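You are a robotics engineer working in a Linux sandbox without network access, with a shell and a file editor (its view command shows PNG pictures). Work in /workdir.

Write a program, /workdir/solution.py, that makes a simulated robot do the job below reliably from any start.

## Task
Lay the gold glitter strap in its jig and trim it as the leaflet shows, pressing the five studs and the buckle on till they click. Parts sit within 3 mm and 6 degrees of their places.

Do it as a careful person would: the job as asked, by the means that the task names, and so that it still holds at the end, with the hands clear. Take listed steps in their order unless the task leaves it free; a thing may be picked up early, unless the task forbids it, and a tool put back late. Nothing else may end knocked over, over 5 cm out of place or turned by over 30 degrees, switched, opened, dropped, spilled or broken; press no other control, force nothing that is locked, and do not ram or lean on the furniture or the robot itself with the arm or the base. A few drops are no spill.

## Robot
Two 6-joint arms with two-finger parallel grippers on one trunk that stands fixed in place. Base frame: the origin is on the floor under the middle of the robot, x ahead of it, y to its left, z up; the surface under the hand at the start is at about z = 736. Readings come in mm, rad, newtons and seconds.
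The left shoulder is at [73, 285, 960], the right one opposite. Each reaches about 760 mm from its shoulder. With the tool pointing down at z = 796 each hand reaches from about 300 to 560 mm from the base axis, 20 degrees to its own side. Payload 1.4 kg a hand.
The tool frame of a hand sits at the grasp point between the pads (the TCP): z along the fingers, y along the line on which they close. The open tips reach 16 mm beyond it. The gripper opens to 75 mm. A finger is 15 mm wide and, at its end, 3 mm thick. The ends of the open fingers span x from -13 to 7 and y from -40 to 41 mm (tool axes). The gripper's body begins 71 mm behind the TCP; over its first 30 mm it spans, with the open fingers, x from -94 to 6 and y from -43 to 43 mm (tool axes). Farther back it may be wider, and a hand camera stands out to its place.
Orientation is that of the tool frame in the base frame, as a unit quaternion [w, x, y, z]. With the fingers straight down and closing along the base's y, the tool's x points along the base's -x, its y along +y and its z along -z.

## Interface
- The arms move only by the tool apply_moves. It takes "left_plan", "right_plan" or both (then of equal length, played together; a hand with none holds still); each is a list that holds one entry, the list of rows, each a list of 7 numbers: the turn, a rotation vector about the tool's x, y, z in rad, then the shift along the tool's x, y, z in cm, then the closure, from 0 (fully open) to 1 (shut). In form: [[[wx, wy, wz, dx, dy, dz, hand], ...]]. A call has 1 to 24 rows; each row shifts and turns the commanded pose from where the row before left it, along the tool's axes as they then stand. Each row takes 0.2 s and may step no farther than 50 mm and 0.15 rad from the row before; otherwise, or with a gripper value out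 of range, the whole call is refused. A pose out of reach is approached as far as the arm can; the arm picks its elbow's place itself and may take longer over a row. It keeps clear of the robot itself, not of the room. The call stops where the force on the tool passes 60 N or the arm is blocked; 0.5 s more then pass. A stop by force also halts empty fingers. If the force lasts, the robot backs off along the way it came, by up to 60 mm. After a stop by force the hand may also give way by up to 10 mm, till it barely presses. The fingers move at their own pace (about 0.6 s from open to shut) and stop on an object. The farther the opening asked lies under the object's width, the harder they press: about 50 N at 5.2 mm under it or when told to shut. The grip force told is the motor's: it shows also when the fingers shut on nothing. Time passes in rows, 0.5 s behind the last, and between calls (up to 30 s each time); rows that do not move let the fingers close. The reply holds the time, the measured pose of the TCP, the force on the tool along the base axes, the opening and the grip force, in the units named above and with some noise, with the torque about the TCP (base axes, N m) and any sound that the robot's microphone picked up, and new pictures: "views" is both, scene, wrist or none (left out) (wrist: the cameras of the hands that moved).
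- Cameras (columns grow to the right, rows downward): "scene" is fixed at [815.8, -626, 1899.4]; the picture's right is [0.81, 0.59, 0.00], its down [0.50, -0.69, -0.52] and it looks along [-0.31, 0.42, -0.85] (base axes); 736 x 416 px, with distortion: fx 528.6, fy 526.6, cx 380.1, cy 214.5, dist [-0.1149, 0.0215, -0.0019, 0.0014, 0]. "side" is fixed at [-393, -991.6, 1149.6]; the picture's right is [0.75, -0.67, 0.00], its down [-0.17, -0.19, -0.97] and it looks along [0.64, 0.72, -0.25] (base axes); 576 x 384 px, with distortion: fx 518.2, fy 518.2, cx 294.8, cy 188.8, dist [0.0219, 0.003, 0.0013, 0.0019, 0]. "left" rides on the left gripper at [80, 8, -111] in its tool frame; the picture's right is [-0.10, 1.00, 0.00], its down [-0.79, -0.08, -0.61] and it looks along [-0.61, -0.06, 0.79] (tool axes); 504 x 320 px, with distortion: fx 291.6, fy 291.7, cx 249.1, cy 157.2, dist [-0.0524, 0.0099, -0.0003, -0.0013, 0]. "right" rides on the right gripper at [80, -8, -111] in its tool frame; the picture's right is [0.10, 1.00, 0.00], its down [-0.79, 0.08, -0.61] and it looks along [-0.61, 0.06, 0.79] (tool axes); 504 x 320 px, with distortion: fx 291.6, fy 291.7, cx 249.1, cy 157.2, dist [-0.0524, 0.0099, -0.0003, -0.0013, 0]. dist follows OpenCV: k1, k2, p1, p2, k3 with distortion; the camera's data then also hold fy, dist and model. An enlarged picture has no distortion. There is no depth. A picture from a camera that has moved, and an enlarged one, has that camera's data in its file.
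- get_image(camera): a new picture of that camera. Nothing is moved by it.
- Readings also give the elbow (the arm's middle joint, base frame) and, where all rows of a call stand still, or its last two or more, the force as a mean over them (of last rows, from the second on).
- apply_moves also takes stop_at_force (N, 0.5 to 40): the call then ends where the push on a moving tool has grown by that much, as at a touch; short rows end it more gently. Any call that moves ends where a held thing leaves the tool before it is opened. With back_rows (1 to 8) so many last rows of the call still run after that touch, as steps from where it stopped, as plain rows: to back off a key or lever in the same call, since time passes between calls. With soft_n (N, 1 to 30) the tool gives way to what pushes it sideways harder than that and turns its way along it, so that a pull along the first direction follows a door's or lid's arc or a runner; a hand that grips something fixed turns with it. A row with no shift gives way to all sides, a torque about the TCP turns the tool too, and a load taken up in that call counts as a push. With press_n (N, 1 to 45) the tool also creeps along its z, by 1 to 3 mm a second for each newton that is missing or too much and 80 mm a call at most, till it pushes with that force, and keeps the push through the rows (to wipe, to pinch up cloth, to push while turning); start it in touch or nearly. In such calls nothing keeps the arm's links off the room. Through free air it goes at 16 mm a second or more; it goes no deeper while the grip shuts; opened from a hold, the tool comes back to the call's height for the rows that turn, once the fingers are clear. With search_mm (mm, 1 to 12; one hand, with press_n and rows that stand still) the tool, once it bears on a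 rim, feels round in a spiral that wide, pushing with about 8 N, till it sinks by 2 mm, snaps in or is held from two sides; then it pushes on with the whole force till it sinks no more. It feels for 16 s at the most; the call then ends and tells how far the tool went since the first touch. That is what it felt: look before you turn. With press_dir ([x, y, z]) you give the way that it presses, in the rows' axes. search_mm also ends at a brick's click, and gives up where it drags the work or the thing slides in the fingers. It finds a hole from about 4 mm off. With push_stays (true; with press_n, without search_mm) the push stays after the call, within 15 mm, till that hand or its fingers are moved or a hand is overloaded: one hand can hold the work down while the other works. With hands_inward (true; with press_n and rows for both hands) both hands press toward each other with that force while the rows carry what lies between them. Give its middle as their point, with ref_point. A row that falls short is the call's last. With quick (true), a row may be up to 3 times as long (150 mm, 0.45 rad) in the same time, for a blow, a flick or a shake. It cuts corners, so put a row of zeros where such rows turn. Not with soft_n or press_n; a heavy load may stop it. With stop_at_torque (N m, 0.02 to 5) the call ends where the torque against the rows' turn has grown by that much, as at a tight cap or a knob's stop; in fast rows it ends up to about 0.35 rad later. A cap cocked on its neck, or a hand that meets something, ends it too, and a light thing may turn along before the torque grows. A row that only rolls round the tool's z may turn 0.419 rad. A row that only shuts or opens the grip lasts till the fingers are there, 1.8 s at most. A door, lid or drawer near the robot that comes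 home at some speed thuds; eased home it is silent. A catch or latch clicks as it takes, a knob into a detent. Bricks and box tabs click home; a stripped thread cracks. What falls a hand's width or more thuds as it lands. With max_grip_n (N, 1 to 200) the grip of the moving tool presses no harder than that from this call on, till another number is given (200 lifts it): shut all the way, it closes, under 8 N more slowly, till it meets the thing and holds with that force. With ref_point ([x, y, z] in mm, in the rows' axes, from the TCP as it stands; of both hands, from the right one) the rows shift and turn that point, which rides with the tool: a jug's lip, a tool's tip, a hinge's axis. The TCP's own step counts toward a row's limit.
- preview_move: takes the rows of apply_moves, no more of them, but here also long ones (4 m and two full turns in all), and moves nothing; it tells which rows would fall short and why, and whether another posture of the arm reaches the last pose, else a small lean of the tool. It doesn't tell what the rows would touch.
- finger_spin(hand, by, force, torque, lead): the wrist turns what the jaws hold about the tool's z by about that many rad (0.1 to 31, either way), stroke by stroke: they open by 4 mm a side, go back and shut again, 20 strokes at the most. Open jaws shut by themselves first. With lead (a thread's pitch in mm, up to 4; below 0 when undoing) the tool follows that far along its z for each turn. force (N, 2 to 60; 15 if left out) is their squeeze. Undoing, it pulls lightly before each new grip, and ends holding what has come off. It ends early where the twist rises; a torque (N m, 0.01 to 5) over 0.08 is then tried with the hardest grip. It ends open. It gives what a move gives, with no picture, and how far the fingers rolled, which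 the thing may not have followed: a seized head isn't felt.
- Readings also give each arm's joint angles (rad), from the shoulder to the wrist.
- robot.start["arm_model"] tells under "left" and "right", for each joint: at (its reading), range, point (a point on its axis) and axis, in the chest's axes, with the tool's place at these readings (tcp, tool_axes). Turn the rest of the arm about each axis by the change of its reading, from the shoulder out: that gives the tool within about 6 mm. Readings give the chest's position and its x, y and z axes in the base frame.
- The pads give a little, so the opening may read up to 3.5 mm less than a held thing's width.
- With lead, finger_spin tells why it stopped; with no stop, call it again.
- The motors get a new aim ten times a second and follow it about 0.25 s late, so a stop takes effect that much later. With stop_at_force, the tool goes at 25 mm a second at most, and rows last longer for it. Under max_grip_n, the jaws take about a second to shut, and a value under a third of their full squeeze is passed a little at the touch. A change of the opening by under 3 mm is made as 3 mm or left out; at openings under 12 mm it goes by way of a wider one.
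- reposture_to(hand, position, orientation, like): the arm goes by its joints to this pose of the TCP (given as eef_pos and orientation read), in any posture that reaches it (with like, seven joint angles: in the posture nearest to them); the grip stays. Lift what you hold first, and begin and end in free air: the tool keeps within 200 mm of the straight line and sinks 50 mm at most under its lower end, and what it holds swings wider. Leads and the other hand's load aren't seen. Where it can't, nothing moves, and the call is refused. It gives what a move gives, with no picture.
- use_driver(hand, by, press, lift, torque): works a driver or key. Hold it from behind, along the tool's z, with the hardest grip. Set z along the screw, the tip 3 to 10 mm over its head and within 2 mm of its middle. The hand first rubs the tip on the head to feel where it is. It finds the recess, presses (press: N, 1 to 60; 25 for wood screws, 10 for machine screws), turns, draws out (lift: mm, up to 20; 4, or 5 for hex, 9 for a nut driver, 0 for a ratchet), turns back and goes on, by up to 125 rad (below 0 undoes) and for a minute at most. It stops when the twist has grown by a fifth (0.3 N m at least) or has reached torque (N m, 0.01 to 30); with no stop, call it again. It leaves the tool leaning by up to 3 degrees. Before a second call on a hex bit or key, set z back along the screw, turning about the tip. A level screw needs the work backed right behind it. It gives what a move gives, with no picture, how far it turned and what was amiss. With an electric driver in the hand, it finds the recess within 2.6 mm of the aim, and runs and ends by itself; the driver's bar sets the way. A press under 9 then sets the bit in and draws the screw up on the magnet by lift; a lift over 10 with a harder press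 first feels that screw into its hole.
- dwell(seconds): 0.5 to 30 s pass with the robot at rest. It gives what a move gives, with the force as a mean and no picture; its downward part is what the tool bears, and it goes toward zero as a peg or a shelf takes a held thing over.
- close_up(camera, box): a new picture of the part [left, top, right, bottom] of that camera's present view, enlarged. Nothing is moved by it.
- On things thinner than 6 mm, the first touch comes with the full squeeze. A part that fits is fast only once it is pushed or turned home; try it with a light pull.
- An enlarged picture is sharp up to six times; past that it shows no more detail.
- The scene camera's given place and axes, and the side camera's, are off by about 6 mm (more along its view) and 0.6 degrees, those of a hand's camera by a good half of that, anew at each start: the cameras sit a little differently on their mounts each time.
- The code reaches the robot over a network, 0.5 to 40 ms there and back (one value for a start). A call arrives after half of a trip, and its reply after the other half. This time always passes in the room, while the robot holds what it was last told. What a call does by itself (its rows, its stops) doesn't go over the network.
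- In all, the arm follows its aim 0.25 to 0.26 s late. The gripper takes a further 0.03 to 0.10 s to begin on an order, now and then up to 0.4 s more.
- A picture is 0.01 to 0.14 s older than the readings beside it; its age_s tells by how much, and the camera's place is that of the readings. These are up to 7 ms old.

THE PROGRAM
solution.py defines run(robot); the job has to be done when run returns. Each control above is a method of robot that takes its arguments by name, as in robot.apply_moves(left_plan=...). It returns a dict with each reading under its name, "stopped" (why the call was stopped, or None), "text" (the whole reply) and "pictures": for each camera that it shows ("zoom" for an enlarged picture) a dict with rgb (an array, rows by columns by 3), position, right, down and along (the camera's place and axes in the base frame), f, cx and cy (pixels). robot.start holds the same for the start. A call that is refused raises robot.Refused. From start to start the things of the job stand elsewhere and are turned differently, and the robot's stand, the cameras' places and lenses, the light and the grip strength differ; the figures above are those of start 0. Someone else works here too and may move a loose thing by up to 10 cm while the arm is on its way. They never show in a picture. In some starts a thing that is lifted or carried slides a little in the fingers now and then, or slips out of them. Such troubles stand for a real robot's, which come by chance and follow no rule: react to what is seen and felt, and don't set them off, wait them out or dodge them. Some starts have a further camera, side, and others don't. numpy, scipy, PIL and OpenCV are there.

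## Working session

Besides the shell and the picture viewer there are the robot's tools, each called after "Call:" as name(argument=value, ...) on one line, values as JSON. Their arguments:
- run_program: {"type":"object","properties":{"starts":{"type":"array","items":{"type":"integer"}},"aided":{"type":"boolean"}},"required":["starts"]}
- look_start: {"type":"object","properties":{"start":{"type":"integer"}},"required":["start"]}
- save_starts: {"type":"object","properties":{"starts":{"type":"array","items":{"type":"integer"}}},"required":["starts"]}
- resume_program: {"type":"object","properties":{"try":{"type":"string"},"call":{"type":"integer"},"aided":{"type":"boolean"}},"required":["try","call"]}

Start 0 reads:
time_s: 0.0
left_eef_pos: [273.3, 9.2, 960.8]
left_orientation: [0.004, 0.001, 1.0, 0.001]
left_ft_force: [0.6, -0.9, -0.4]
left_wrist_torque: [0.04, -0.03, 0.02]
left_finger_gap: 74.9
left_grasp_force: 0.1
left_joint angles: [0.85, 0.452, 0.0, 1.344, 1.342, 1.576, 0.846]
left_elbow: [148.9, 198.0, 1198.1]
right_eef_pos: [273.8, -283.2, 958.6]
right_orientation: [0.0, 0.0, 1.0, 0.003]
right_ft_force: [0.1, -0.3, 1.4]
right_wrist_torque: [0.0, -0.02, 0.02]
right_finger_gap: 74.9
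right_grasp_force: 0.1
right_joint angles: [0.061, -0.047, 0.0, 1.957, 1.234, 1.564, 0.063]
right_elbow: [66.9, -299.9, 1223.9]
chest position: [0.1, -0.0, 960.1]
chest axes: [[1.0, 0.0, 0.0], [0.0, 1.0, 0.0], [0.0, 0.0, 1.0]]
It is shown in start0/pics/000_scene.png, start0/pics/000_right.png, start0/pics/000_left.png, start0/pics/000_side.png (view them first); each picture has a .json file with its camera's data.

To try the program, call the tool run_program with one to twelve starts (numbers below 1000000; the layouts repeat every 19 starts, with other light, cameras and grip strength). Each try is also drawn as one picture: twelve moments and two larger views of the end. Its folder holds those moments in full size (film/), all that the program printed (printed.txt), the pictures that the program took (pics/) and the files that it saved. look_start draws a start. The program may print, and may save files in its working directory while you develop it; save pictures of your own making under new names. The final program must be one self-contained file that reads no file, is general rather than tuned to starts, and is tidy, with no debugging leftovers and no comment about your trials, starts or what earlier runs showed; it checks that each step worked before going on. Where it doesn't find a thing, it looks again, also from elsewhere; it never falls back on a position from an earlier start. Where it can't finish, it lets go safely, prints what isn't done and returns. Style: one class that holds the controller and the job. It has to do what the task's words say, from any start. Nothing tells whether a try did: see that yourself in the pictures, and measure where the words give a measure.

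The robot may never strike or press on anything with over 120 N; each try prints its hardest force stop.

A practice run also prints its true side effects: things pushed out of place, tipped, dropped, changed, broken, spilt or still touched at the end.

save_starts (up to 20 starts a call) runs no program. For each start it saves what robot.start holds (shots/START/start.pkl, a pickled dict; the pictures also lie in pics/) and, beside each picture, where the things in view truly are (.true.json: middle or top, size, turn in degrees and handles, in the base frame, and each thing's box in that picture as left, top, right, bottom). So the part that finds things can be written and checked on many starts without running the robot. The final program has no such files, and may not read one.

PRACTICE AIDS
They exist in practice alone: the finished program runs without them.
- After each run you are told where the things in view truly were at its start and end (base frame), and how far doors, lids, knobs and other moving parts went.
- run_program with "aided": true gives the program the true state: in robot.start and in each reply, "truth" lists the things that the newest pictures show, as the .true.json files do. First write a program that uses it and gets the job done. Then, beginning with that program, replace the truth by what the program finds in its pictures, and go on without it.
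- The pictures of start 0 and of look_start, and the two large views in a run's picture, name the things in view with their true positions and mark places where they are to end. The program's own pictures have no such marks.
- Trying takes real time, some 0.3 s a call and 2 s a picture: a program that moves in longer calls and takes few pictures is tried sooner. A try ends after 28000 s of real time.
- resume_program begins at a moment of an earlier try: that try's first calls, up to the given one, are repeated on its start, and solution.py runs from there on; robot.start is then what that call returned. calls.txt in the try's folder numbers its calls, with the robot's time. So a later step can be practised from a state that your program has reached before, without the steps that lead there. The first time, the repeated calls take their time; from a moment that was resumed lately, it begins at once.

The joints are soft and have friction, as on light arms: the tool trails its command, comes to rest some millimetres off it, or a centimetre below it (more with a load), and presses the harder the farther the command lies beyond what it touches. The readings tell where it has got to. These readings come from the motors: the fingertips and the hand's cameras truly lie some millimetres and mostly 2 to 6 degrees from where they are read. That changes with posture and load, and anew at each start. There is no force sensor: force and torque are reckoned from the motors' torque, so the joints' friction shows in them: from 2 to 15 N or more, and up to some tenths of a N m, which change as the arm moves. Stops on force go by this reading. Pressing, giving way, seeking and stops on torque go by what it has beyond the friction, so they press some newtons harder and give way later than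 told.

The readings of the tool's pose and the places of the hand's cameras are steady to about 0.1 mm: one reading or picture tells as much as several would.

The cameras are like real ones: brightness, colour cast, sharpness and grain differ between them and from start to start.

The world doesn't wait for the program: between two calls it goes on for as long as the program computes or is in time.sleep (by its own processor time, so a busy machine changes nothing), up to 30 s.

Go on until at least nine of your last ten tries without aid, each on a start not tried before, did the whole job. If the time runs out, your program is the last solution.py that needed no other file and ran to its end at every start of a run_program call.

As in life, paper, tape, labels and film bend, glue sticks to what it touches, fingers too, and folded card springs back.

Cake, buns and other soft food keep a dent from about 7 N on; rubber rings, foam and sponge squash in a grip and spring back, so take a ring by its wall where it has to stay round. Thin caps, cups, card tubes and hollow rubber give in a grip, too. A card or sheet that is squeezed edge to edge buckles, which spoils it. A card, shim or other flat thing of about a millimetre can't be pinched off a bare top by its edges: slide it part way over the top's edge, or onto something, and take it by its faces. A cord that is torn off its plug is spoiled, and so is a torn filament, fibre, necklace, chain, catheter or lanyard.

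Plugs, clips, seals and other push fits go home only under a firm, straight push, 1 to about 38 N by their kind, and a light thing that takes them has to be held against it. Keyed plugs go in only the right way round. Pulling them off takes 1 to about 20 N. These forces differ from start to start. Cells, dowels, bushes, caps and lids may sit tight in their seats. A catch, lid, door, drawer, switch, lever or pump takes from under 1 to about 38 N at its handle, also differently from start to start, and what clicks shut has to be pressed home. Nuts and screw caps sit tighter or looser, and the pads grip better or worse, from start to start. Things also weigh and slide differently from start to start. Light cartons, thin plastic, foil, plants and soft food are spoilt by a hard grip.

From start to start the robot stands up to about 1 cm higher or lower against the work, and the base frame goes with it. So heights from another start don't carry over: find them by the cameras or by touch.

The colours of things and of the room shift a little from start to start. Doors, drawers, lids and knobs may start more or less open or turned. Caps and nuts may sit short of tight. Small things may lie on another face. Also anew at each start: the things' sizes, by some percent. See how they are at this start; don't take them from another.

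```bash
cd /workdir; ls -laR . | head -60; cat start0/pics/*.json | head -150; nproc; free -g; python3 -c "import cv2, scipy, numpy; print(cv2.__version__, scipy.__version__, numpy.__version__)"
```

```text
.:
total 16
drwxr-xr-x  4 agent agent 4096 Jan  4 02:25 .
drwxr-xr-x 22 root  root  4096 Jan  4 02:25 ..
drwxr-xr-x  2 agent agent 4096 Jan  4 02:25 pics
drwxr-xr-x  3 agent agent 4096 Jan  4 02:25 start0

./pics:
total 8
drwxr-xr-x 2 agent agent 4096 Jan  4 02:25 .
drwxr-xr-x 4 agent agent 4096 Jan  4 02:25 ..

./start0:
total 12
drwxr-xr-x 3 agent agent 4096 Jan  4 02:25 .
drwxr-xr-x 4 agent agent 4096 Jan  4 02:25 ..
drwxr-xr-x 2 agent agent 4096 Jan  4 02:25 pics

./start0/pics:
total 1332
drwxr-xr-x 2 agent agent   4096 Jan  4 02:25 .
drwxr-xr-x 3 agent agent   4096 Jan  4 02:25 ..
-rw-r--r-- 1 agent agent    273 Jan  1  1970 000_left.json
-rw-r--r-- 1 agent agent 247779 Jan  1  1970 000_left.png
-rw-r--r-- 1 agent agent    277 Jan  1  1970 000_right.json
-rw-r--r-- 1 agent agent 246148 Jan  1  1970 000_right.png
-rw-r--r-- 1 agent agent    274 Jan  1  1970 000_scene.json
-rw-r--r-- 1 agent agent 470849 Jan  1  1970 000_scene.png
-rw-r--r-- 1 agent agent    274 Jan  1  1970 000_side.json
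-rw-r--r-- 1 agent agent 366156 Jan  1  1970 000_side.png
{"position": [191.7, 16.9, 1071.5], "right": [0.1002, 0.995, 0.0037], "down": [0.782, -0.081, 0.6181], "along": [0.6153, -0.0591, -0.7861], "f": 291.6, "cx": 249.1, "cy": 157.2, "fy": 291.7, "dist": [-0.0524, 0.0099, -0.0003, -0.0013, 0], "model": "radial", "age_s": 0.016}{"position": [193.5, -292.3, 1069.5], "right": [-0.0969, 0.9953, 0.0081], "down": [0.7869, 0.0716, 0.6129], "along": [0.6095, 0.0658, -0.7901], "f": 291.6, "cx": 249.1, "cy": 157.2, "fy": 291.7, "dist": [-0.0524, 0.0099, -0.0003, -0.0013, 0], "model": "radial", "age_s": 0.017}{"position": [815.8, -626.0, 1899.4], "right": [0.8086, 0.5883, 0.0], "down": [0.5028, -0.6911, -0.5192], "along": [-0.3054, 0.4198, -0.8547], "f": 528.6, "cx": 380.1, "cy": 214.5, "fy": 526.6, "dist": [-0.1149, 0.0215, -0.0019, 0.0014, 0], "model": "radial", "age_s": 0.05}{"position": [-393.0, -991.6, 1149.6], "right": [0.7466, -0.6653, 0.0], "down": [-0.1673, -0.1878, -0.9679], "along": [0.6439, 0.7226, -0.2515], "f": 518.2, "cx": 294.8, "cy": 188.8, "fy": 518.2, "dist": [0.0219, 0.003, 0.0013, 0.0019, 0], "model": "radial", "age_s": 0.047}2
               total        used        free      shared  buff/cache   available
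Mem:               3           0           3           0           0           3
Swap:              0           0           0
4.12.0 1.16.1 2.3.5
```

View /workdir/start0/pics/000_scene.png

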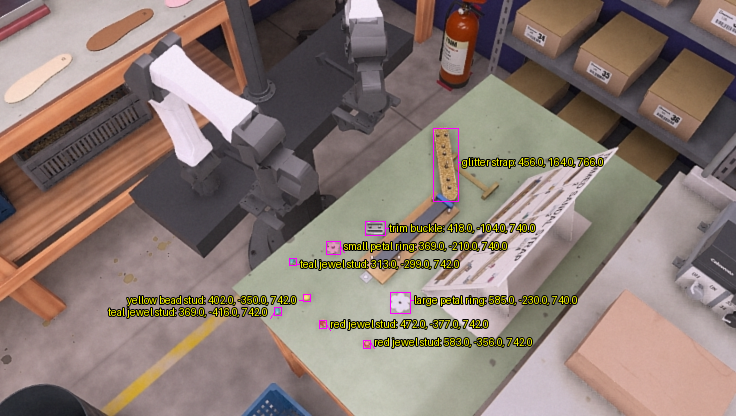

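View /workdir/start0/pics/000_right.png

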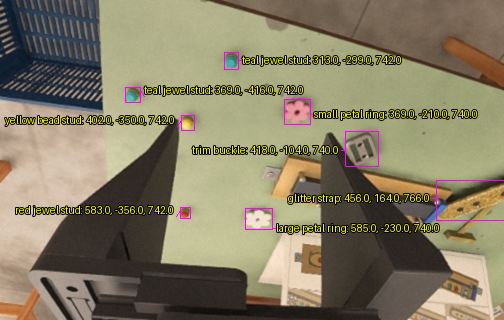

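View /workdir/start0/pics/000_left.png

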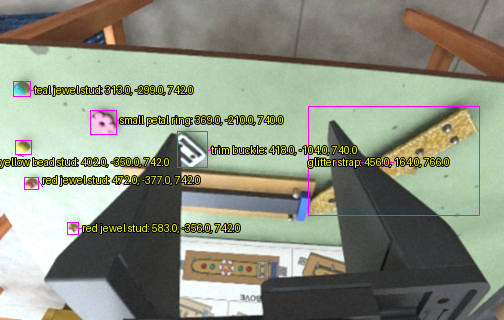

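View /workdir/start0/pics/000_side.png

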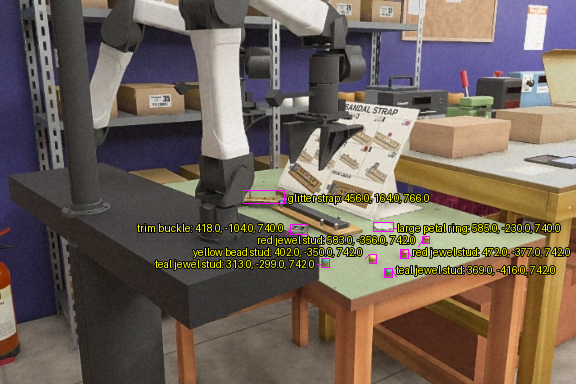

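Call:
save_starts(starts=[0,1,2,3,4,5,6,7,8,9,10,11,12,13,14,15,16,17,18])

```text
shots/0: start.pkl, pics/000_scene.true.json, pics/000_right.true.json, pics/000_left.true.json, pics/000_side.true.json
shots/1: start.pkl, pics/000_scene.true.json, pics/000_right.true.json, pics/000_left.true.json, pics/000_side.true.json
shots/2: start.pkl, pics/000_scene.true.json, pics/000_right.true.json, pics/000_left.true.json, pics/000_side.true.json
shots/3: start.pkl, pics/000_scene.true.json, pics/000_right.true.json, pics/000_left.true.json, pics/000_side.true.json
shots/4: start.pkl, pics/000_scene.true.json, pics/000_right.true.json, pics/000_left.true.json, pics/000_side.true.json
shots/5: start.pkl, pics/000_scene.true.json, pics/000_right.true.json, pics/000_left.true.json, pics/000_side.true.json
shots/6: start.pkl, pics/000_scene.true.json, pics/000_right.true.json, pics/000_left.true.json, pics/000_side.true.json
shots/7: start.pkl, pics/000_scene.true.json, pics/000_right.true.json, pics/000_left.true.json, pics/000_side.true.json
shots/8: start.pkl, pics/000_scene.true.json, pics/000_right.true.json, pics/000_left.true.json, pics/000_side.true.json
shots/9: start.pkl, pics/000_scene.true.json, pics/000_right.true.json, pics/000_left.true.json, pics/000_side.true.json
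shots/10: start.pkl, pics/000_scene.true.json, pics/000_right.true.json, pics/000_left.true.json, pics/000_side.true.json
shots/11: start.pkl, pics/000_scene.true.json, pics/000_right.true.json, pics/000_left.true.json, pics/000_side.true.json
shots/12: start.pkl, pics/000_scene.true.json, pics/000_right.true.json, pics/000_left.true.json, pics/000_side.true.json
shots/13: start.pkl, pics/000_scene.true.json, pics/000_right.true.json, pics/000_left.true.json, pics/000_side.true.json
shots/14: start.pkl, pics/000_scene.true.json, pics/000_right.true.json, pics/000_left.true.json, pics/000_side.true.json
shots/15: start.pkl, pics/000_scene.true.json, pics/000_right.true.json, pics/000_left.true.json, pics/000_side.true.json
shots/16: start.pkl, pics/000_scene.true.json, pics/000_right.true.json, pics/000_left.true.json, pics/000_side.true.json
shots/17: start.pkl, pics/000_scene.true.json, pics/000_right.true.json, pics/000_left.true.json, pics/000_side.true.json
shots/18: start.pkl, pics/000_scene.true.json, pics/000_right.true.json, pics/000_left.true.json, pics/000_side.true.json
```

```bash
cd /workdir; ls -R shots | head -40; cat shots/0/pics/*scene*.true.json; python3 -c "
import pickle
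d=pickle.load(open('shots/0/start.pkl','rb'))
for k,v in d.items():
    if k!='pictures': print(k, v)
for k,v in d['pictures'].items(): print(k, {a:(b if a!='rgb' else b.shape) for a,b in v.items()})
"
```

```text
shots:
0
1
10
11
12
13
14
15
16
17
18
2
3
4
5
6
7
8
9

shots/0:
pics
start.pkl

shots/0/pics:
000_left.json
000_left.png
000_left.true.json
000_right.json
000_right.png
000_right.true.json
000_scene.json
000_scene.png
000_scene.true.json
000_side.json
000_side.png
000_side.true.json

shots/1:
{"time_s": 0.0, "things": [{"name": "glitter strap", "centre": [456.0, 164.0, 766.0], "size": [243.0, 42.0, 29.0], "yaw": -51.0, "tilt": 0, "foot_top_z": [751.0, 781.0], "box": [433, 128, 458, 201]}, {"name": "large petal ring", "centre": [585.0, -230.0, 740.0], "size": [49.0, 45.0, 8.0], "yaw": -120.0, "tilt": 0, "foot_top_z": [735.0, 744.0], "box": [390, 292, 410, 313]}, {"name": "small petal ring", "centre": [369.0, -210.0, 740.0], "size": [34.0, 31.0, 8.0], "yaw": -180.0, "tilt": 0, "foot_top_z": [735.0, 744.0], "box": [326, 241, 340, 254]}, {"name": "yellow bead stud", "centre": [402.0, -350.0, 742.0], "size": [16.0, 16.0, 14.0], "yaw": 142.0, "tilt": 0, "foot_top_z": [735.0, 749.0], "box": [303, 294, 310, 301]}, {"name": "teal jewel stud", "centre": [313.0, -299.0, 742.0], "size": [16.0, 16.0, 14.0], "yaw": 145.0, "tilt": 0, "foot_top_z": [735.0, 749.0], "box": [289, 258, 296, 265]}, {"name": "teal jewel stud", "centre": [369.0, -416.0, 742.0], "size": [16.0, 16.0, 14.0], "yaw": 88.0, "tilt": 0, "foot_top_z": [735.0, 749.0], "box": [274, 307, 281, 315]}, {"name": "red jewel stud", "centre": [472.0, -377.0, 742.0], "size": [16.0, 16.0, 14.0], "yaw": -174.0, "tilt": 0, "foot_top_z": [735.0, 749.0], "box": [319, 320, 326, 328]}, {"name": "red jewel stud", "centre": [583.0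, -356.0, 742.0], "size": [16.0, 16.0, 14.0], "yaw": 6.0, "tilt": 0, "foot_top_z": [735.0, 749.0], "box": [363, 340, 370, 348]}, {"name": "trim buckle", "centre": [418.0, -104.0, 740.0], "size": [36.0, 49.0, 8.0], "yaw": -54.0, "tilt": 0, "foot_top_z": [735.0, 744.0], "box": [365, 221, 385, 235]}]}stopped None
text time_s: 0.0
left_eef_pos: [273.3, 9.2, 960.8]
left_orientation: [0.004, 0.001, 1.0, 0.001]
left_ft_force: [0.6, -0.9, -0.4]
left_wrist_torque: [0.04, -0.03, 0.02]
left_finger_gap: 74.9
left_grasp_force: 0.1
left_joint angles: [0.85, 0.452, 0.0, 1.344, 1.342, 1.576, 0.846]
left_elbow: [148.9, 198.0, 1198.1]
right_eef_pos: [273.8, -283.2, 958.6]
right_orientation: [0.0, 0.0, 1.0, 0.003]
right_ft_force: [0.1, -0.3, 1.4]
right_wrist_torque: [0.0, -0.02, 0.02]
right_finger_gap: 74.9
right_grasp_force: 0.1
right_joint angles: [0.061, -0.047, 0.0, 1.957, 1.234, 1.564, 0.063]
right_elbow: [66.9, -299.9, 1223.9]
chest position: [0.1, -0.0, 960.1]
chest axes: [[1.0, 0.0, 0.0], [0.0, 1.0, 0.0], [0.0, 0.0, 1.0]]
time_s 0.0
left_eef_pos [273.3, 9.2, 960.8]
left_orientation [0.004, 0.001, 1.0, 0.001]
left_ft_force [0.6, -0.9, -0.4]
left_wrist_torque [0.04, -0.03, 0.02]
left_finger_gap 74.9
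left_grasp_force 0.1
left_joint angles [0.85, 0.452, 0.0, 1.344, 1.342, 1.576, 0.846]
left_elbow [148.9, 198.0, 1198.1]
right_eef_pos [273.8, -283.2, 958.6]
right_orientation [0.0, 0.0, 1.0, 0.003]
right_ft_force [0.1, -0.3, 1.4]
right_wrist_torque [0.0, -0.02, 0.02]
right_finger_gap 74.9
right_grasp_force 0.1
right_joint angles [0.061, -0.047, 0.0, 1.957, 1.234, 1.564, 0.063]
right_elbow [66.9, -299.9, 1223.9]
chest position [0.1, -0.0, 960.1]
chest axes [[1.0, 0.0, 0.0], [0.0, 1.0, 0.0], [0.0, 0.0, 1.0]]
arm_model {'left': {'at': [0.84928, 0.45169, 0.0, 1.3439, 1.34233, 1.5769, 0.84666], 'range': [[-2.58309, 3.01942], [-1.53589, 2.05949], [0.0, 0.0], [0.03491, 3.05433], [-1.53589, 1.53589], [0.03491, 3.10669], [-2.05949, 2.05949]], 'point': [[60.0, 300.0, -40.9], [73.2, 285.0, 0.0], [73.2, 285.0, 0.0], [149.3, 198.4, 237.5], [315.9, 9.1, 241.4], [342.2, -20.7, 167.5], [316.4, 9.0, 132.1]], 'axis': [[0.0, 0.0, -1.0], [0.7508, 0.6606, 0.0], [0.0, 0.0, 0.0], [0.7508, 0.6606, 0.0], [0.7508, 0.6606, 0.0], [0.6606, -0.7508, 0.0036], [-0.0069, -0.0013, 1.0]], 'slides': [False, False, False, False, False, False, False], 'tcp': [273.3, 9.2, 0.8], 'tool_axes': [[-1.0, 0.0026, -0.0069], [0.0026, 1.0, 0.0013], [0.0069, 0.0013, -1.0]]}, 'right': {'at': [0.06161, -0.04765, 0.0, 1.95634, 1.23325, 1.56416, 0.06196], 'range': [[-2.58309, 3.01942], [-1.53589, 2.05949], [0.0, 0.0], [0.03491, 3.05433], [-1.53589, 1.53589], [0.03491, 3.10669], [-2.05949, 2.05949]], 'point': [[60.0, -300.0, -40.9], [80.0, -298.7, 0.0], [80.0, -298.7, 0.0], [67.4, -299.5, 263.7], [318.0, -284.1, 239.1], [357.4, -281.6, 165.1], [317.9, -283.8, 129.8]], 'axis': [[0.0, 0.0, 1.0], [-0.0616, 0.9981, 0.0], [0.0, 0.0, 0.0], [-0.0616, 0.9981, 0.0], [-0.0616, 0.9981, 0.0], [-0.9981, -0.0616, 0.0003], [-0.0007, 0.0066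, -1.0]], 'slides': [False, False, False, False, False, False, False], 'tcp': [273.8, -283.0, -1.2], 'tool_axes': [[-1.0, 0.0004, 0.0007], [0.0004, 1.0, 0.0066], [-0.0007, 0.0066, -1.0]]}}
scene {'position': array([ 815.8, -626. , 1899.4]), 'right': array([0.8086, 0.5883, 0.    ]), 'down': array([ 0.5028, -0.6911, -0.5192]), 'along': array([-0.3054,  0.4198, -0.8547]), 'f': 528.6, 'cx': 380.1, 'cy': 214.5, 'fy': 526.6, 'dist': array([-0.1149,  0.0215, -0.0019,  0.0014,  0.    ]), 'model': 'radial', 'age_s': 0.05, 'rgb': (416, 736, 3)}
right {'position': array([ 193.5, -292.3, 1069.5]), 'right': array([-0.0969,  0.9953,  0.0081]), 'down': array([0.7869, 0.0716, 0.6129]), 'along': array([ 0.6095,  0.0658, -0.7901]), 'f': 291.6, 'cx': 249.1, 'cy': 157.2, 'fy': 291.7, 'dist': array([-0.0524,  0.0099, -0.0003, -0.0013,  0.    ]), 'model': 'radial', 'age_s': 0.017, 'rgb': (320, 504, 3)}
left {'position': array([ 191.7,   16.9, 1071.5]), 'right': array([0.1002, 0.995 , 0.0037]), 'down': array([ 0.782 , -0.081 ,  0.6181]), 'along': array([ 0.6153, -0.0591, -0.7861]), 'f': 291.6, 'cx': 249.1, 'cy': 157.2, 'fy': 291.7, 'dist': array([-0.0524,  0.0099, -0.0003, -0.0013,  0.    ]), 'model': 'radial', 'age_s': 0.016, 'rgb': (320, 504, 3)}
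side {'position': array([-393. , -991.6, 1149.6]), 'right': array([ 0.7466, -0.6653,  0.    ]), 'down': array([-0.1673, -0.1878, -0.9679]), 'along': array([ 0.6439,  0.7226, -0.2515]), 'f': 518.2, 'cx': 294.8, 'cy': 188.8, 'fy': 518.2, 'dist': array([0.0219, 0.003 , 0.0013, 0.0019, 0.    ]), 'model': 'radial', 'age_s': 0.047, 'rgb': (384, 576, 3)}
```

```bash
cd /workdir; mkdir -p dev; cat > dev/mosaic.py <<'E'
import pickle, numpy as np, cv2, json
from PIL import Image
for part,(a,b) in enumerate([(0,6),(6,12),(12,18)]):
    ims=[]
    for s in range(a,b):
        d=pickle.load(open(f'shots/{s}/start.pkl','rb'))
        im=d['pictures']['scene']['rgb'].copy()
        cv2.putText(im,str(s),(5,25),0,1,(255,255,0),2)
        ims.append(im)
    Image.fromarray(np.vstack([np.hstack(ims[i:i+2]) for i in range(0,6,2)])).save(f'dev/m{part}.png')
for s in range(19):
    d=pickle.load(open(f'shots/{s}/start.pkl','rb'))
    T={}
    print(s, list(d['pictures']), d['left_eef_pos'], d['right_eef_pos'], d['pictures']['scene']['position'],d['pictures']['scene']['f'],d['pictures']['left']['f'], d['pictures']['side']['position'])
    t=json.load(open(f'shots/{s}/pics/000_scene.true.json'))
    print('   ', '; '.join(f"{x['name'][:6]} {[int(v) for v in x['centre']]} {int(x['yaw'])}" for x in t['things']), t['things'][0]['size'])
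E
python3 dev/mosaic.py
```

```text
0 ['scene', 'right', 'left', 'side'] [273.3, 9.2, 960.8] [273.8, -283.2, 958.6] [ 815.8 -626.  1899.4] 528.6 291.6 [-393.  -991.6 1149.6]
    glitte [456, 164, 766] -51; large  [585, -230, 740] -120; small  [369, -210, 740] -180; yellow [402, -350, 742] 142; teal j [313, -299, 742] 145; teal j [369, -416, 742] 88; red je [472, -377, 742] -174; red je [583, -356, 742] 6; trim b [418, -104, 740] -54 [243.0, 42.0, 29.0]
1 ['scene', 'right', 'left', 'side'] [311.1, 122.5, 971.6] [300.7, -142.5, 971.9] [ 199.6  748.6 1425.5] 528.6 291.6 [ 527.9 -660.7 1133.6]
    glitte [439, 233, 768] 64; large  [599, 191, 752] 150; small  [546, 14, 752] 59; yellow [397, 51, 755] 139; teal j [307, -104, 755] 139; teal j [601, -16, 755] 151; red je [426, -132, 755] 47; red je [626, 90, 755] 167; trim b [399, -58, 752] 13 [236.0, 41.0, 28.0]
2 ['scene', 'right', 'left', 'side'] [320.3, 96.1, 970.1] [257.0, -470.3, 968.2] [1006.4 -525.7 1442.9] 518.1 291.6 [ 262.7  822.4 1208.8]
    glitte [412, 291, 768] 168; large  [398, 100, 750] -150; small  [469, -270, 750] -167; yellow [659, -161, 753] 168; teal j [329, 37, 753] -37; teal j [566, -164, 753] 95; red je [367, -110, 753] 21; red je [318, -25, 753] 158; trim b [480, -144, 750] -70; strap  [710, 194, 873] -92 [226.0, 39.0, 27.0]
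3 ['scene', 'right', 'left', 'side'] [271.6, -12.9, 968.8] [185.5, -526.2, 1005.7] [ 210.4 -162.  1803.2] 528.6 291.6 [-107.4 -870.7 1098.7]
    glitte [460, 139, 769] 65; large  [389, -112, 748] -125; small  [561, -252, 748] -132; yellow [331, -64, 751] -168; teal j [543, -143, 751] -68; teal j [369, -471, 751] -167; red je [514, -482, 751] -16; red je [486, -444, 751] 34; trim b [536, -368, 748] -62 [217.0, 38.0, 26.0]
4 ['scene', 'right', 'left', 'side'] [269.8, 43.9, 966.1] [342.9, -193.6, 965.4] [ 743.3  226.1 1794.2] 503.9 291.6 [  86.6  915.2 1215.9]
    glitte [438, 354, 756] -145; large  [304, -239, 746] 162; small  [327, -178, 746] -168; yellow [516, -98, 748] 180; teal j [449, -235, 748] 131; teal j [281, -87, 748] 23; red je [390, -223, 748] 31; red je [606, -328, 748] -168; trim b [512, -283, 746] -164; strap  [680, -28, 873] -104 [237.0, 41.0, 28.0]
5 ['scene', 'right', 'left', 'side'] [271.7, 34.0, 966.3] [311.9, -240.5, 965.6] [ 600.3 -278.5 1740.4] 485.8 291.6 [  86.8  585.1 1055.5]
    glitte [349, -102, 760] 82; large  [399, -233, 746] 62; small  [424, -78, 746] -60; yellow [372, -156, 748] 131; teal j [383, -121, 748] 57; teal j [479, -230, 748] -142; red je [524, -460, 748] -58; red je [555, -227, 748] -122; trim b [398, -16, 746] -14 [236.0, 41.0, 28.0]
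6 ['scene', 'right', 'left', 'side'] [271.7, 33.1, 960.7] [307.2, -294.3, 959.9] [ 876.8 -588.4 1377.1] 499.2 291.6 [ 322.8  846.6 1101.5]
    glitte [568, 204, 753] 71; large  [581, -10, 741] -144; small  [349, -292, 741] -11; yellow [482, -359, 743] -4; teal j [540, -129, 743] -122; teal j [353, 25, 743] -81; red je [313, -367, 743] -27; red je [550, -258, 743] -102; trim b [556, -199, 741] -165; strap  [708, -194, 869] -101 [230.0, 40.0, 28.0]
7 ['scene', 'right', 'left', 'side'] [268.0, 45.1, 1003.3] [282.6, -177.1, 1015.1] [ 599.3 -245.8 1711.1] 472.0 291.6 [ 253.3  788.8 1182.4]
    glitte [452, 229, 752] -15; large  [538, -11, 743] 109; small  [322, -171, 743] -24; yellow [293, -107, 745] 155; teal j [365, -33, 745] 67; teal j [398, 59, 745] -58; red je [317, -308, 745] 34; red je [303, 49, 745] -58; trim b [399, -259, 743] -11 [218.0, 38.0, 26.0]
8 ['scene', 'right', 'left', 'side'] [274.2, -2.0, 972.6] [348.1, -303.8, 970.9] [  -7.9 -706.  1327. ] 502.8 291.6 [  51.8  742.7 1104.8]
    glitte [390, 173, 768] -60; large  [229, -218, 752] -103; small  [233, -139, 752] 78; yellow [250, -51, 754] -96; teal j [257, -354, 754] 145; teal j [410, -139, 754] -151; red je [284, -223, 754] -122; red je [427, -97, 754] 15; trim b [341, -239, 752] -79; strap  [614, -28, 887] -99 [227.0, 40.0, 27.0]
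9 ['scene', 'right', 'left', 'side'] [313.2, 111.8, 963.7] [302.6, -140.0, 963.3] [ 858.4 -249.7 1486.1] 493.7 291.6 [ 163.5 -718.9 1152.9]
    glitte [356, 206, 757] 91; large  [397, -76, 744] 38; small  [495, -156, 744] 29; yellow [289, 159, 746] -141; teal j [323, -181, 746] -60; teal j [499, 303, 746] 113; red je [551, -71, 746] 142; red je [486, -105, 746] -174; trim b [390, 86, 744] 70; strap  [664, 272, 878] -79 [224.0, 39.0, 27.0]
10 ['scene', 'right', 'left', 'side'] [316.0, 105.4, 967.1] [291.5, -161.1, 1003.5] [ 834.  -207.  1586.6] 434.1 291.6 [ 102.   819.  1208.6]
    glitte [322, 225, 768] -142; large  [278, -56, 747] 115; small  [251, -165, 747] -94; yellow [370, -302, 749] 40; teal j [460, -111, 749] 155; teal j [559, -287, 749] -100; red je [362, -209, 749] 143; red je [444, -157, 749] 158; trim b [277, 182, 747] -44; strap  [616, 57, 882] -92 [236.0, 41.0, 28.0]
11 ['scene', 'right', 'left', 'side'] [258.6, 83.4, 994.8] [326.0, -221.9, 1002.2] [  41.6   25.7 1729. ] 514.8 291.6 [ -15.8  743.7 1199.3]
    glitte [270, 237, 770] 136; large  [455, 119, 748] -151; small  [307, -295, 748] 176; yellow [438, -170, 750] 165; teal j [327, 21, 750] 133; teal j [507, -55, 750] -87; red je [282, -75, 750] 148; red je [340, -165, 750] -134; trim b [456, -57, 748] 144; strap  [652, -49, 886] -88 [230.0, 40.0, 28.0]
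12 ['scene', 'right', 'left', 'side'] [281.6, 177.6, 1005.3] [320.3, -93.0, 953.5] [ 985.4 -140.1 1492.2] 511.3 291.6 [ 217.4 -774.8 1138.3]
    glitte [423, -14, 744] -67; large  [577, 30, 734] -129; small  [554, -155, 734] 150; yellow [594, -62, 737] -154; teal j [332, -14, 737] -127; teal j [337, -61, 737] 126; red je [434, 124, 737] 138; red je [449, 4, 737] -43; trim b [552, 175, 734] 83 [217.0, 38.0, 26.0]
13 ['scene', 'right', 'left', 'side'] [270.8, 41.5, 966.6] [291.5, -262.7, 1006.6] [ 492.4 -828.7 1350.7] 434.6 291.6 [-230.4 -726.2 1130.3]
    glitte [443, 235, 771] -175; large  [341, -155, 747] 98; small  [337, -286, 747] 90; yellow [316, -13, 749] 118; teal j [385, -331, 749] 16; teal j [453, -139, 749] 102; red je [451, -37, 749] 99; red je [515, -414, 749] -123; trim b [350, -222, 747] 5; strap  [640, -57, 873] -94 [213.0, 37.0, 26.0]
14 ['scene', 'right', 'left', 'side'] [293.2, 161.7, 974.5] [297.4, -150.0, 1018.9] [1038.8  156.1 1495.2] 528.6 291.6 [ 137.6 -727.7 1223.3]
    glitte [501, 341, 743] 29; large  [356, -321, 734] -18; small  [361, -237, 734] -68; yellow [554, -97, 736] -49; teal j [589, -99, 736] 113; teal j [468, -211, 736] 132; red je [404, 150, 736] -162; red je [587, -194, 736] -104; trim b [342, -159, 734] 124 [213.0, 37.0, 26.0]
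15 ['scene', 'right', 'left', 'side'] [314.6, 106.3, 960.3] [259.4, -467.1, 993.3] [ 362.9 -383.8 1732.4] 489.7 291.6 [ 516.6 -883.  1157.4]
    glitte [311, 81, 760] -41; large  [545, -160, 740] -138; small  [382, -157, 740] 126; yellow [315, 57, 743] -47; teal j [480, -125, 743] -148; teal j [475, -207, 743] 4; red je [570, -63, 743] 126; red je [454, -252, 743] 16; trim b [479, 124, 740] -147; strap  [561, 283, 860] -54 [248.0, 43.0, 30.0]
16 ['scene', 'right', 'left', 'side'] [274.0, 4.1, 961.7] [295.7, -343.9, 1011.5] [ 119.  -133.2 1782.7] 528.6 291.6 [  91.  -926.9 1070.7]
    glitte [543, 146, 767] 99; large  [475, -358, 742] -74; small  [286, -412, 742] -136; yellow [332, -39, 744] 19; teal j [390, -104, 744] -36; teal j [424, -173, 744] 132; red je [551, -418, 744] -20; red je [587, -334, 744] -15; trim b [333, -272, 742] -171; strap  [700, -50, 868] -91 [213.0, 37.0, 25.0]
17 ['scene', 'right', 'left', 'side'] [315.3, 240.3, 1004.4] [287.6, -427.0, 992.5] [  89.7 -253.4 1755.3] 528.6 291.6 [ -23.  -798.8 1214.1]
    glitte [461, 294, 762] -172; large  [494, -121, 740] -167; small  [548, 139, 740] -7; yellow [641, -123, 743] 166; teal j [369, 51, 743] -159; teal j [494, -236, 743] -157; red je [543, 8, 743] 48; red je [396, -180, 743] -119; trim b [612, -76, 740] -103; strap  [726, 191, 879] -88 [231.0, 40.0, 28.0]
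18 ['scene', 'right', 'left', 'side'] [304.3, 137.3, 976.8] [276.1, -442.8, 972.9] [ 324.  -368.4 1723.9] 456.3 291.6 [ 276.2 -898.4 1046.5]
    glitte [292, 285, 747] -49; large  [479, -38, 734] -147; small  [495, -215, 734] -95; yellow [382, -105, 737] 54; teal j [345, -9, 737] -26; teal j [308, -280, 737] -106; red je [266, -15, 737] 22; red je [282, -53, 737] -170; trim b [251, 108, 734] -136; strap  [601, 132, 870] -78 [226.0, 39.0, 27.0]
```

View /workdir/dev/m0.png

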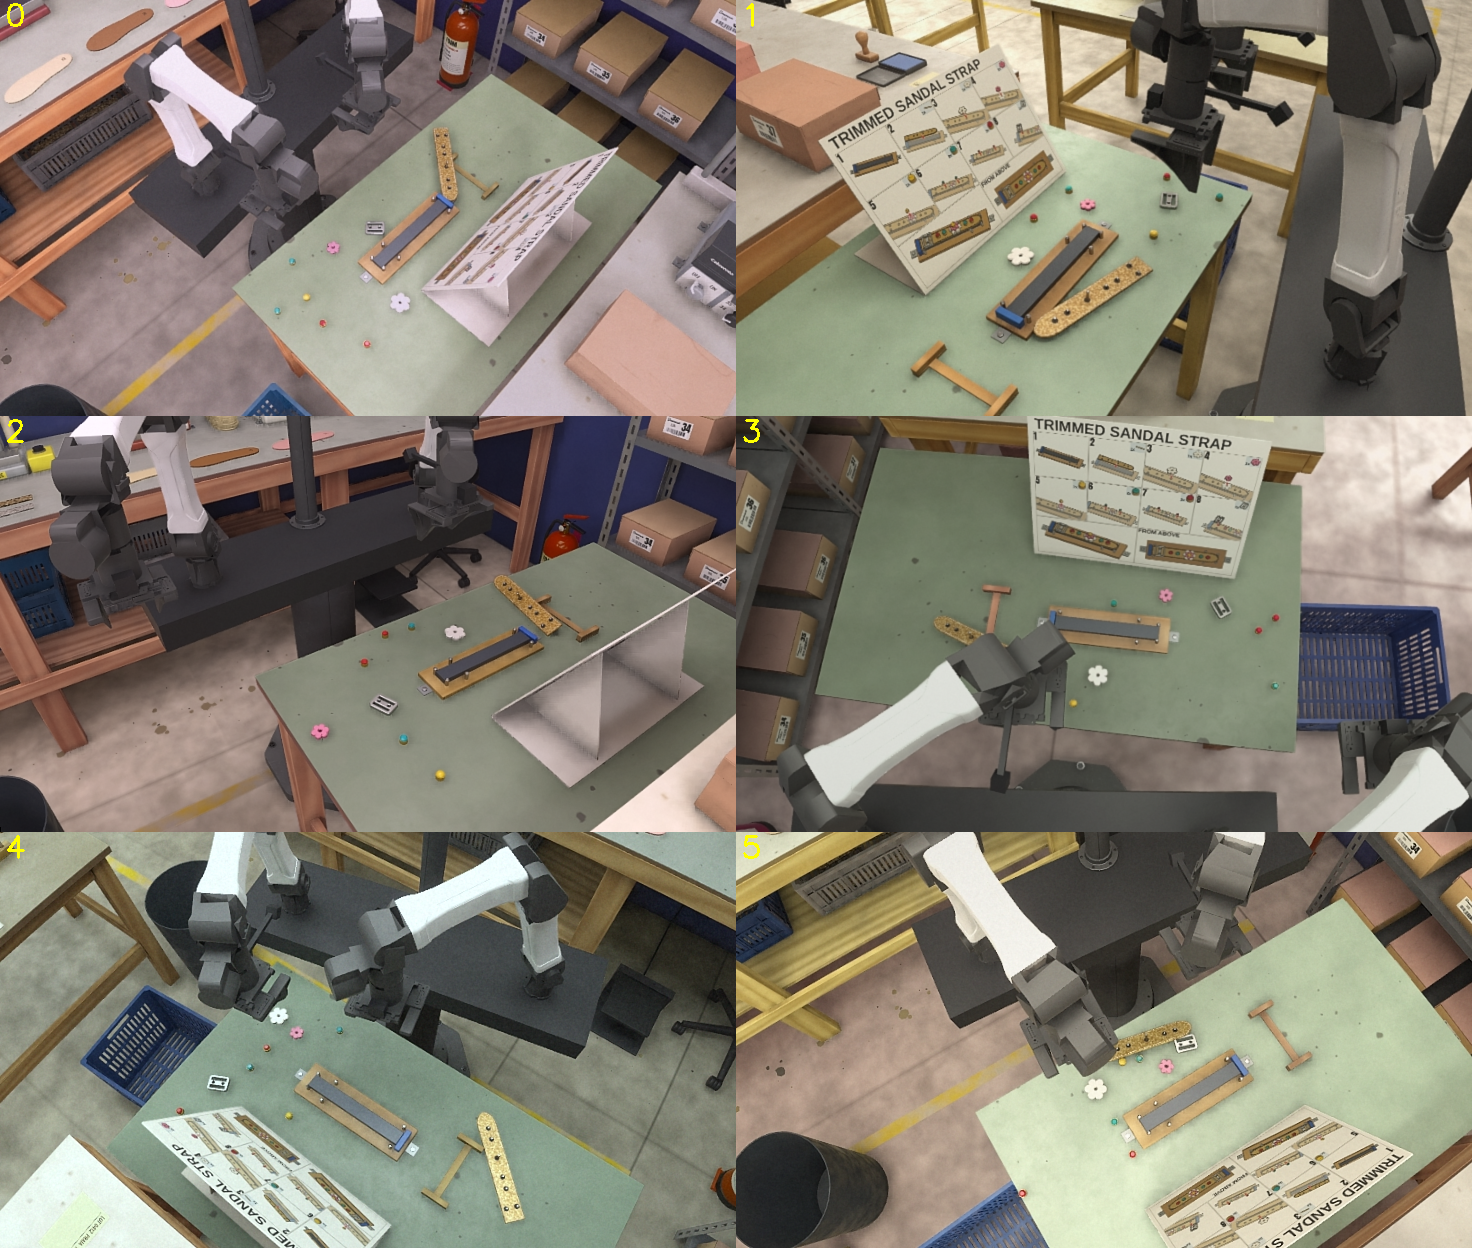

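View /workdir/dev/m1.png

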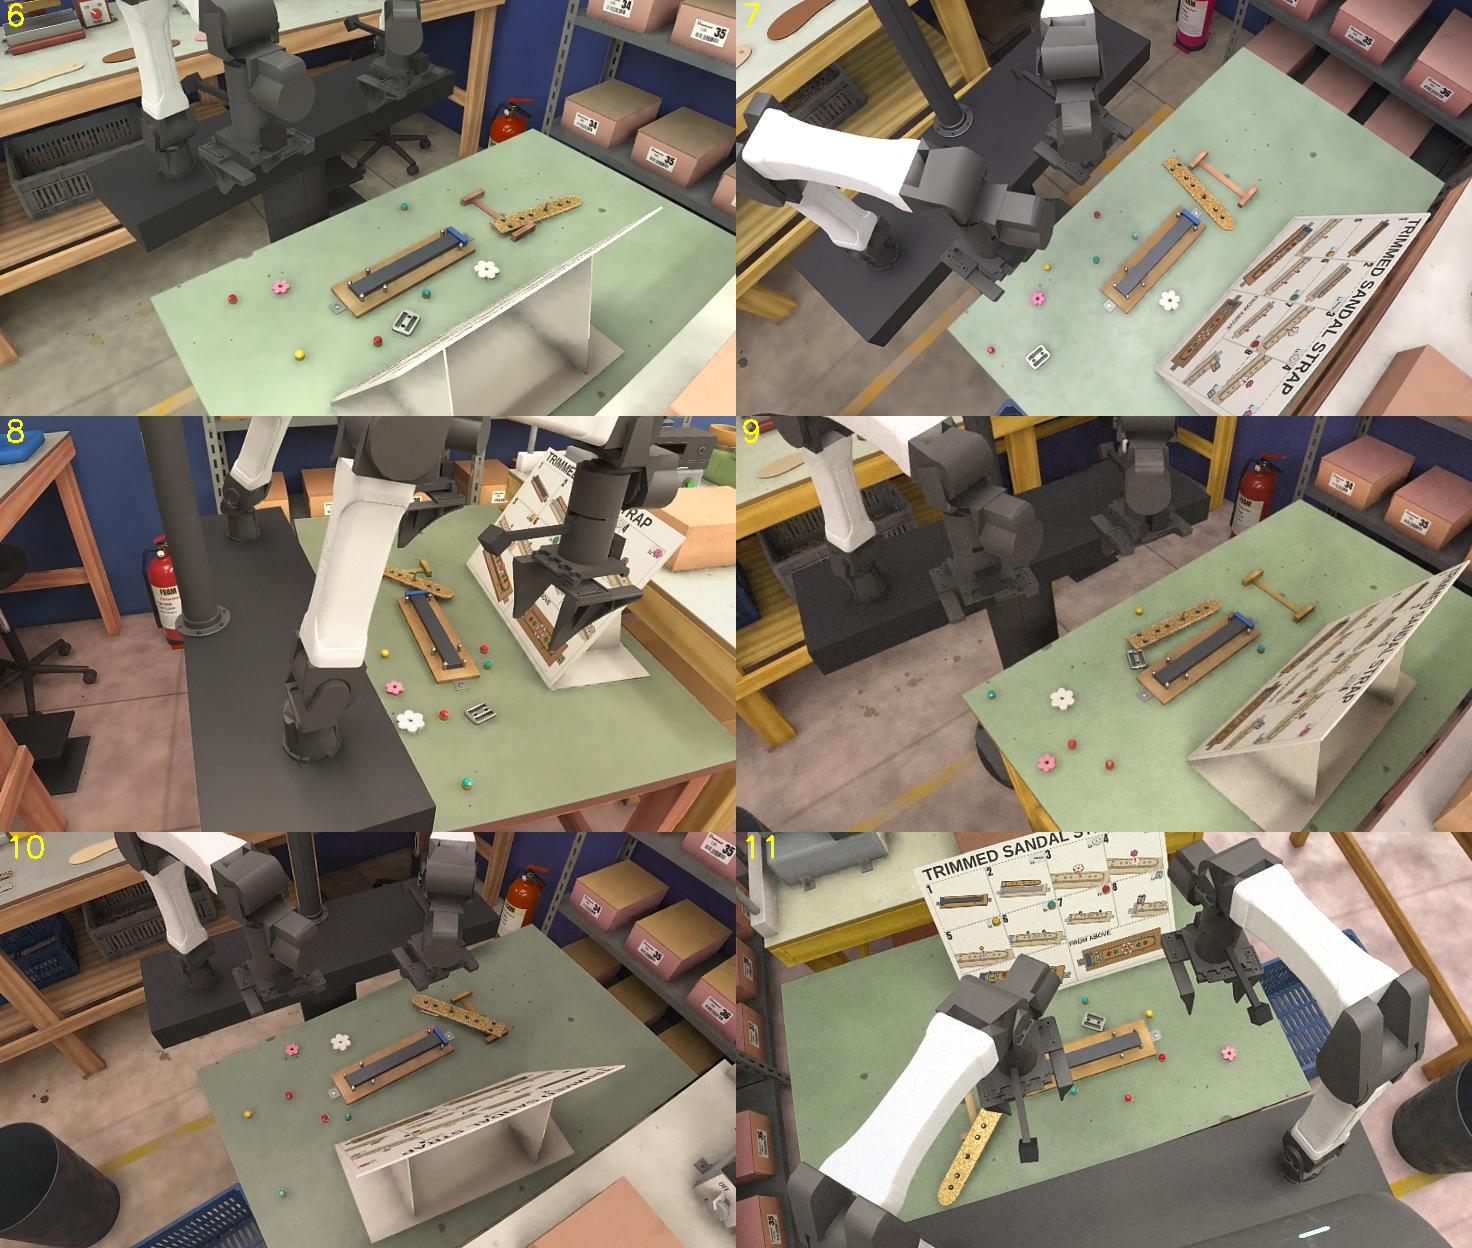

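View /workdir/dev/m2.png

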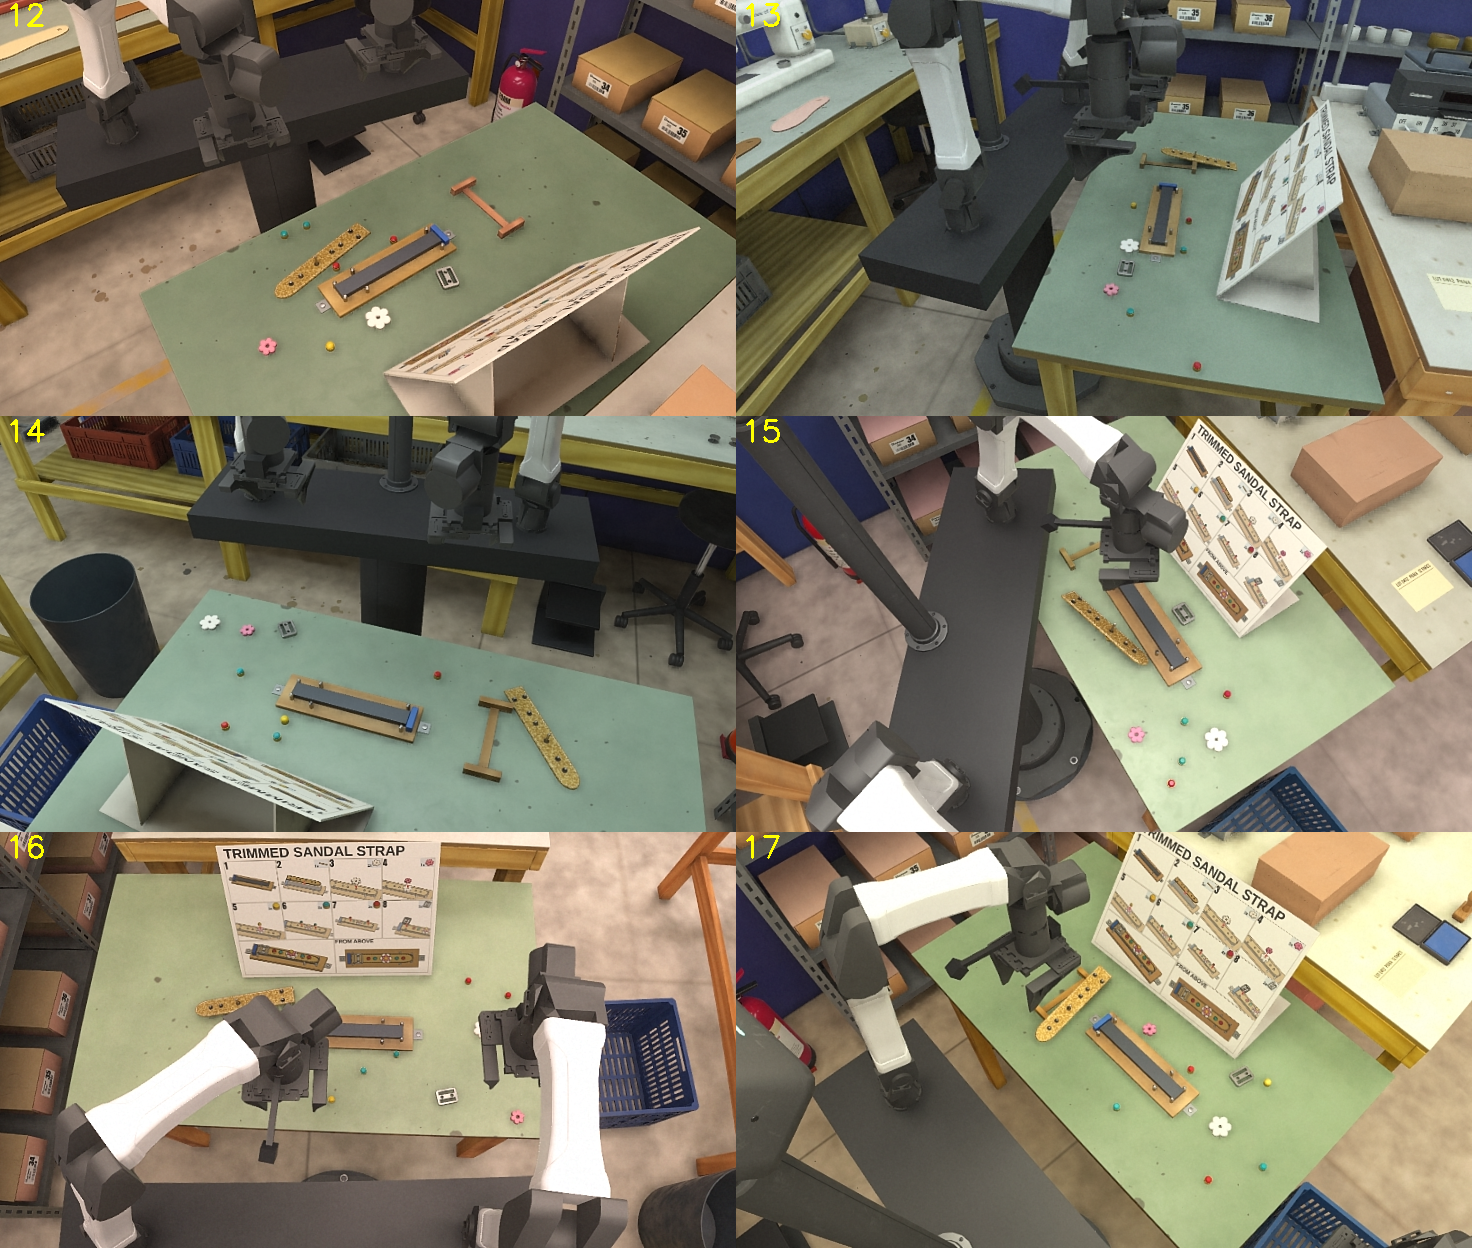

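```bash
cd /workdir; cat > solution.py <<'E'
from PIL import Image
def run(robot):
    def z(cam, box, name):
        r=robot.close_up(camera=cam, box=box)
        p=r['pictures']['zoom']
        print(name, {k:(v if k!='rgb' else v.shape) for k,v in p.items()}, r.get('time_s'), r['text'])
        Image.fromarray(p['rgb']).save(name+'.png')
    z('scene',[285,0,545,165],'leaf')
    z('scene',[290,15,415,62],'leaf12')
    z('scene',[400,20,535,72],'leaf34')
    z('scene',[290,55,410,112],'leaf56')
    z('scene',[395,65,525,125],'leaf78')
    z('scene',[290,95,410,150],'leaf9')
    z('scene',[395,105,515,165],'leaf10')
    z('scene',[295,170,455,250],'jig')
    z('scene',[180,160,300,240],'strap')
    r=robot.dwell(seconds=1)
    print(r['text'])
    z('scene',[180,160,300,240],'strap2')
E
```

```text
(no output)
```

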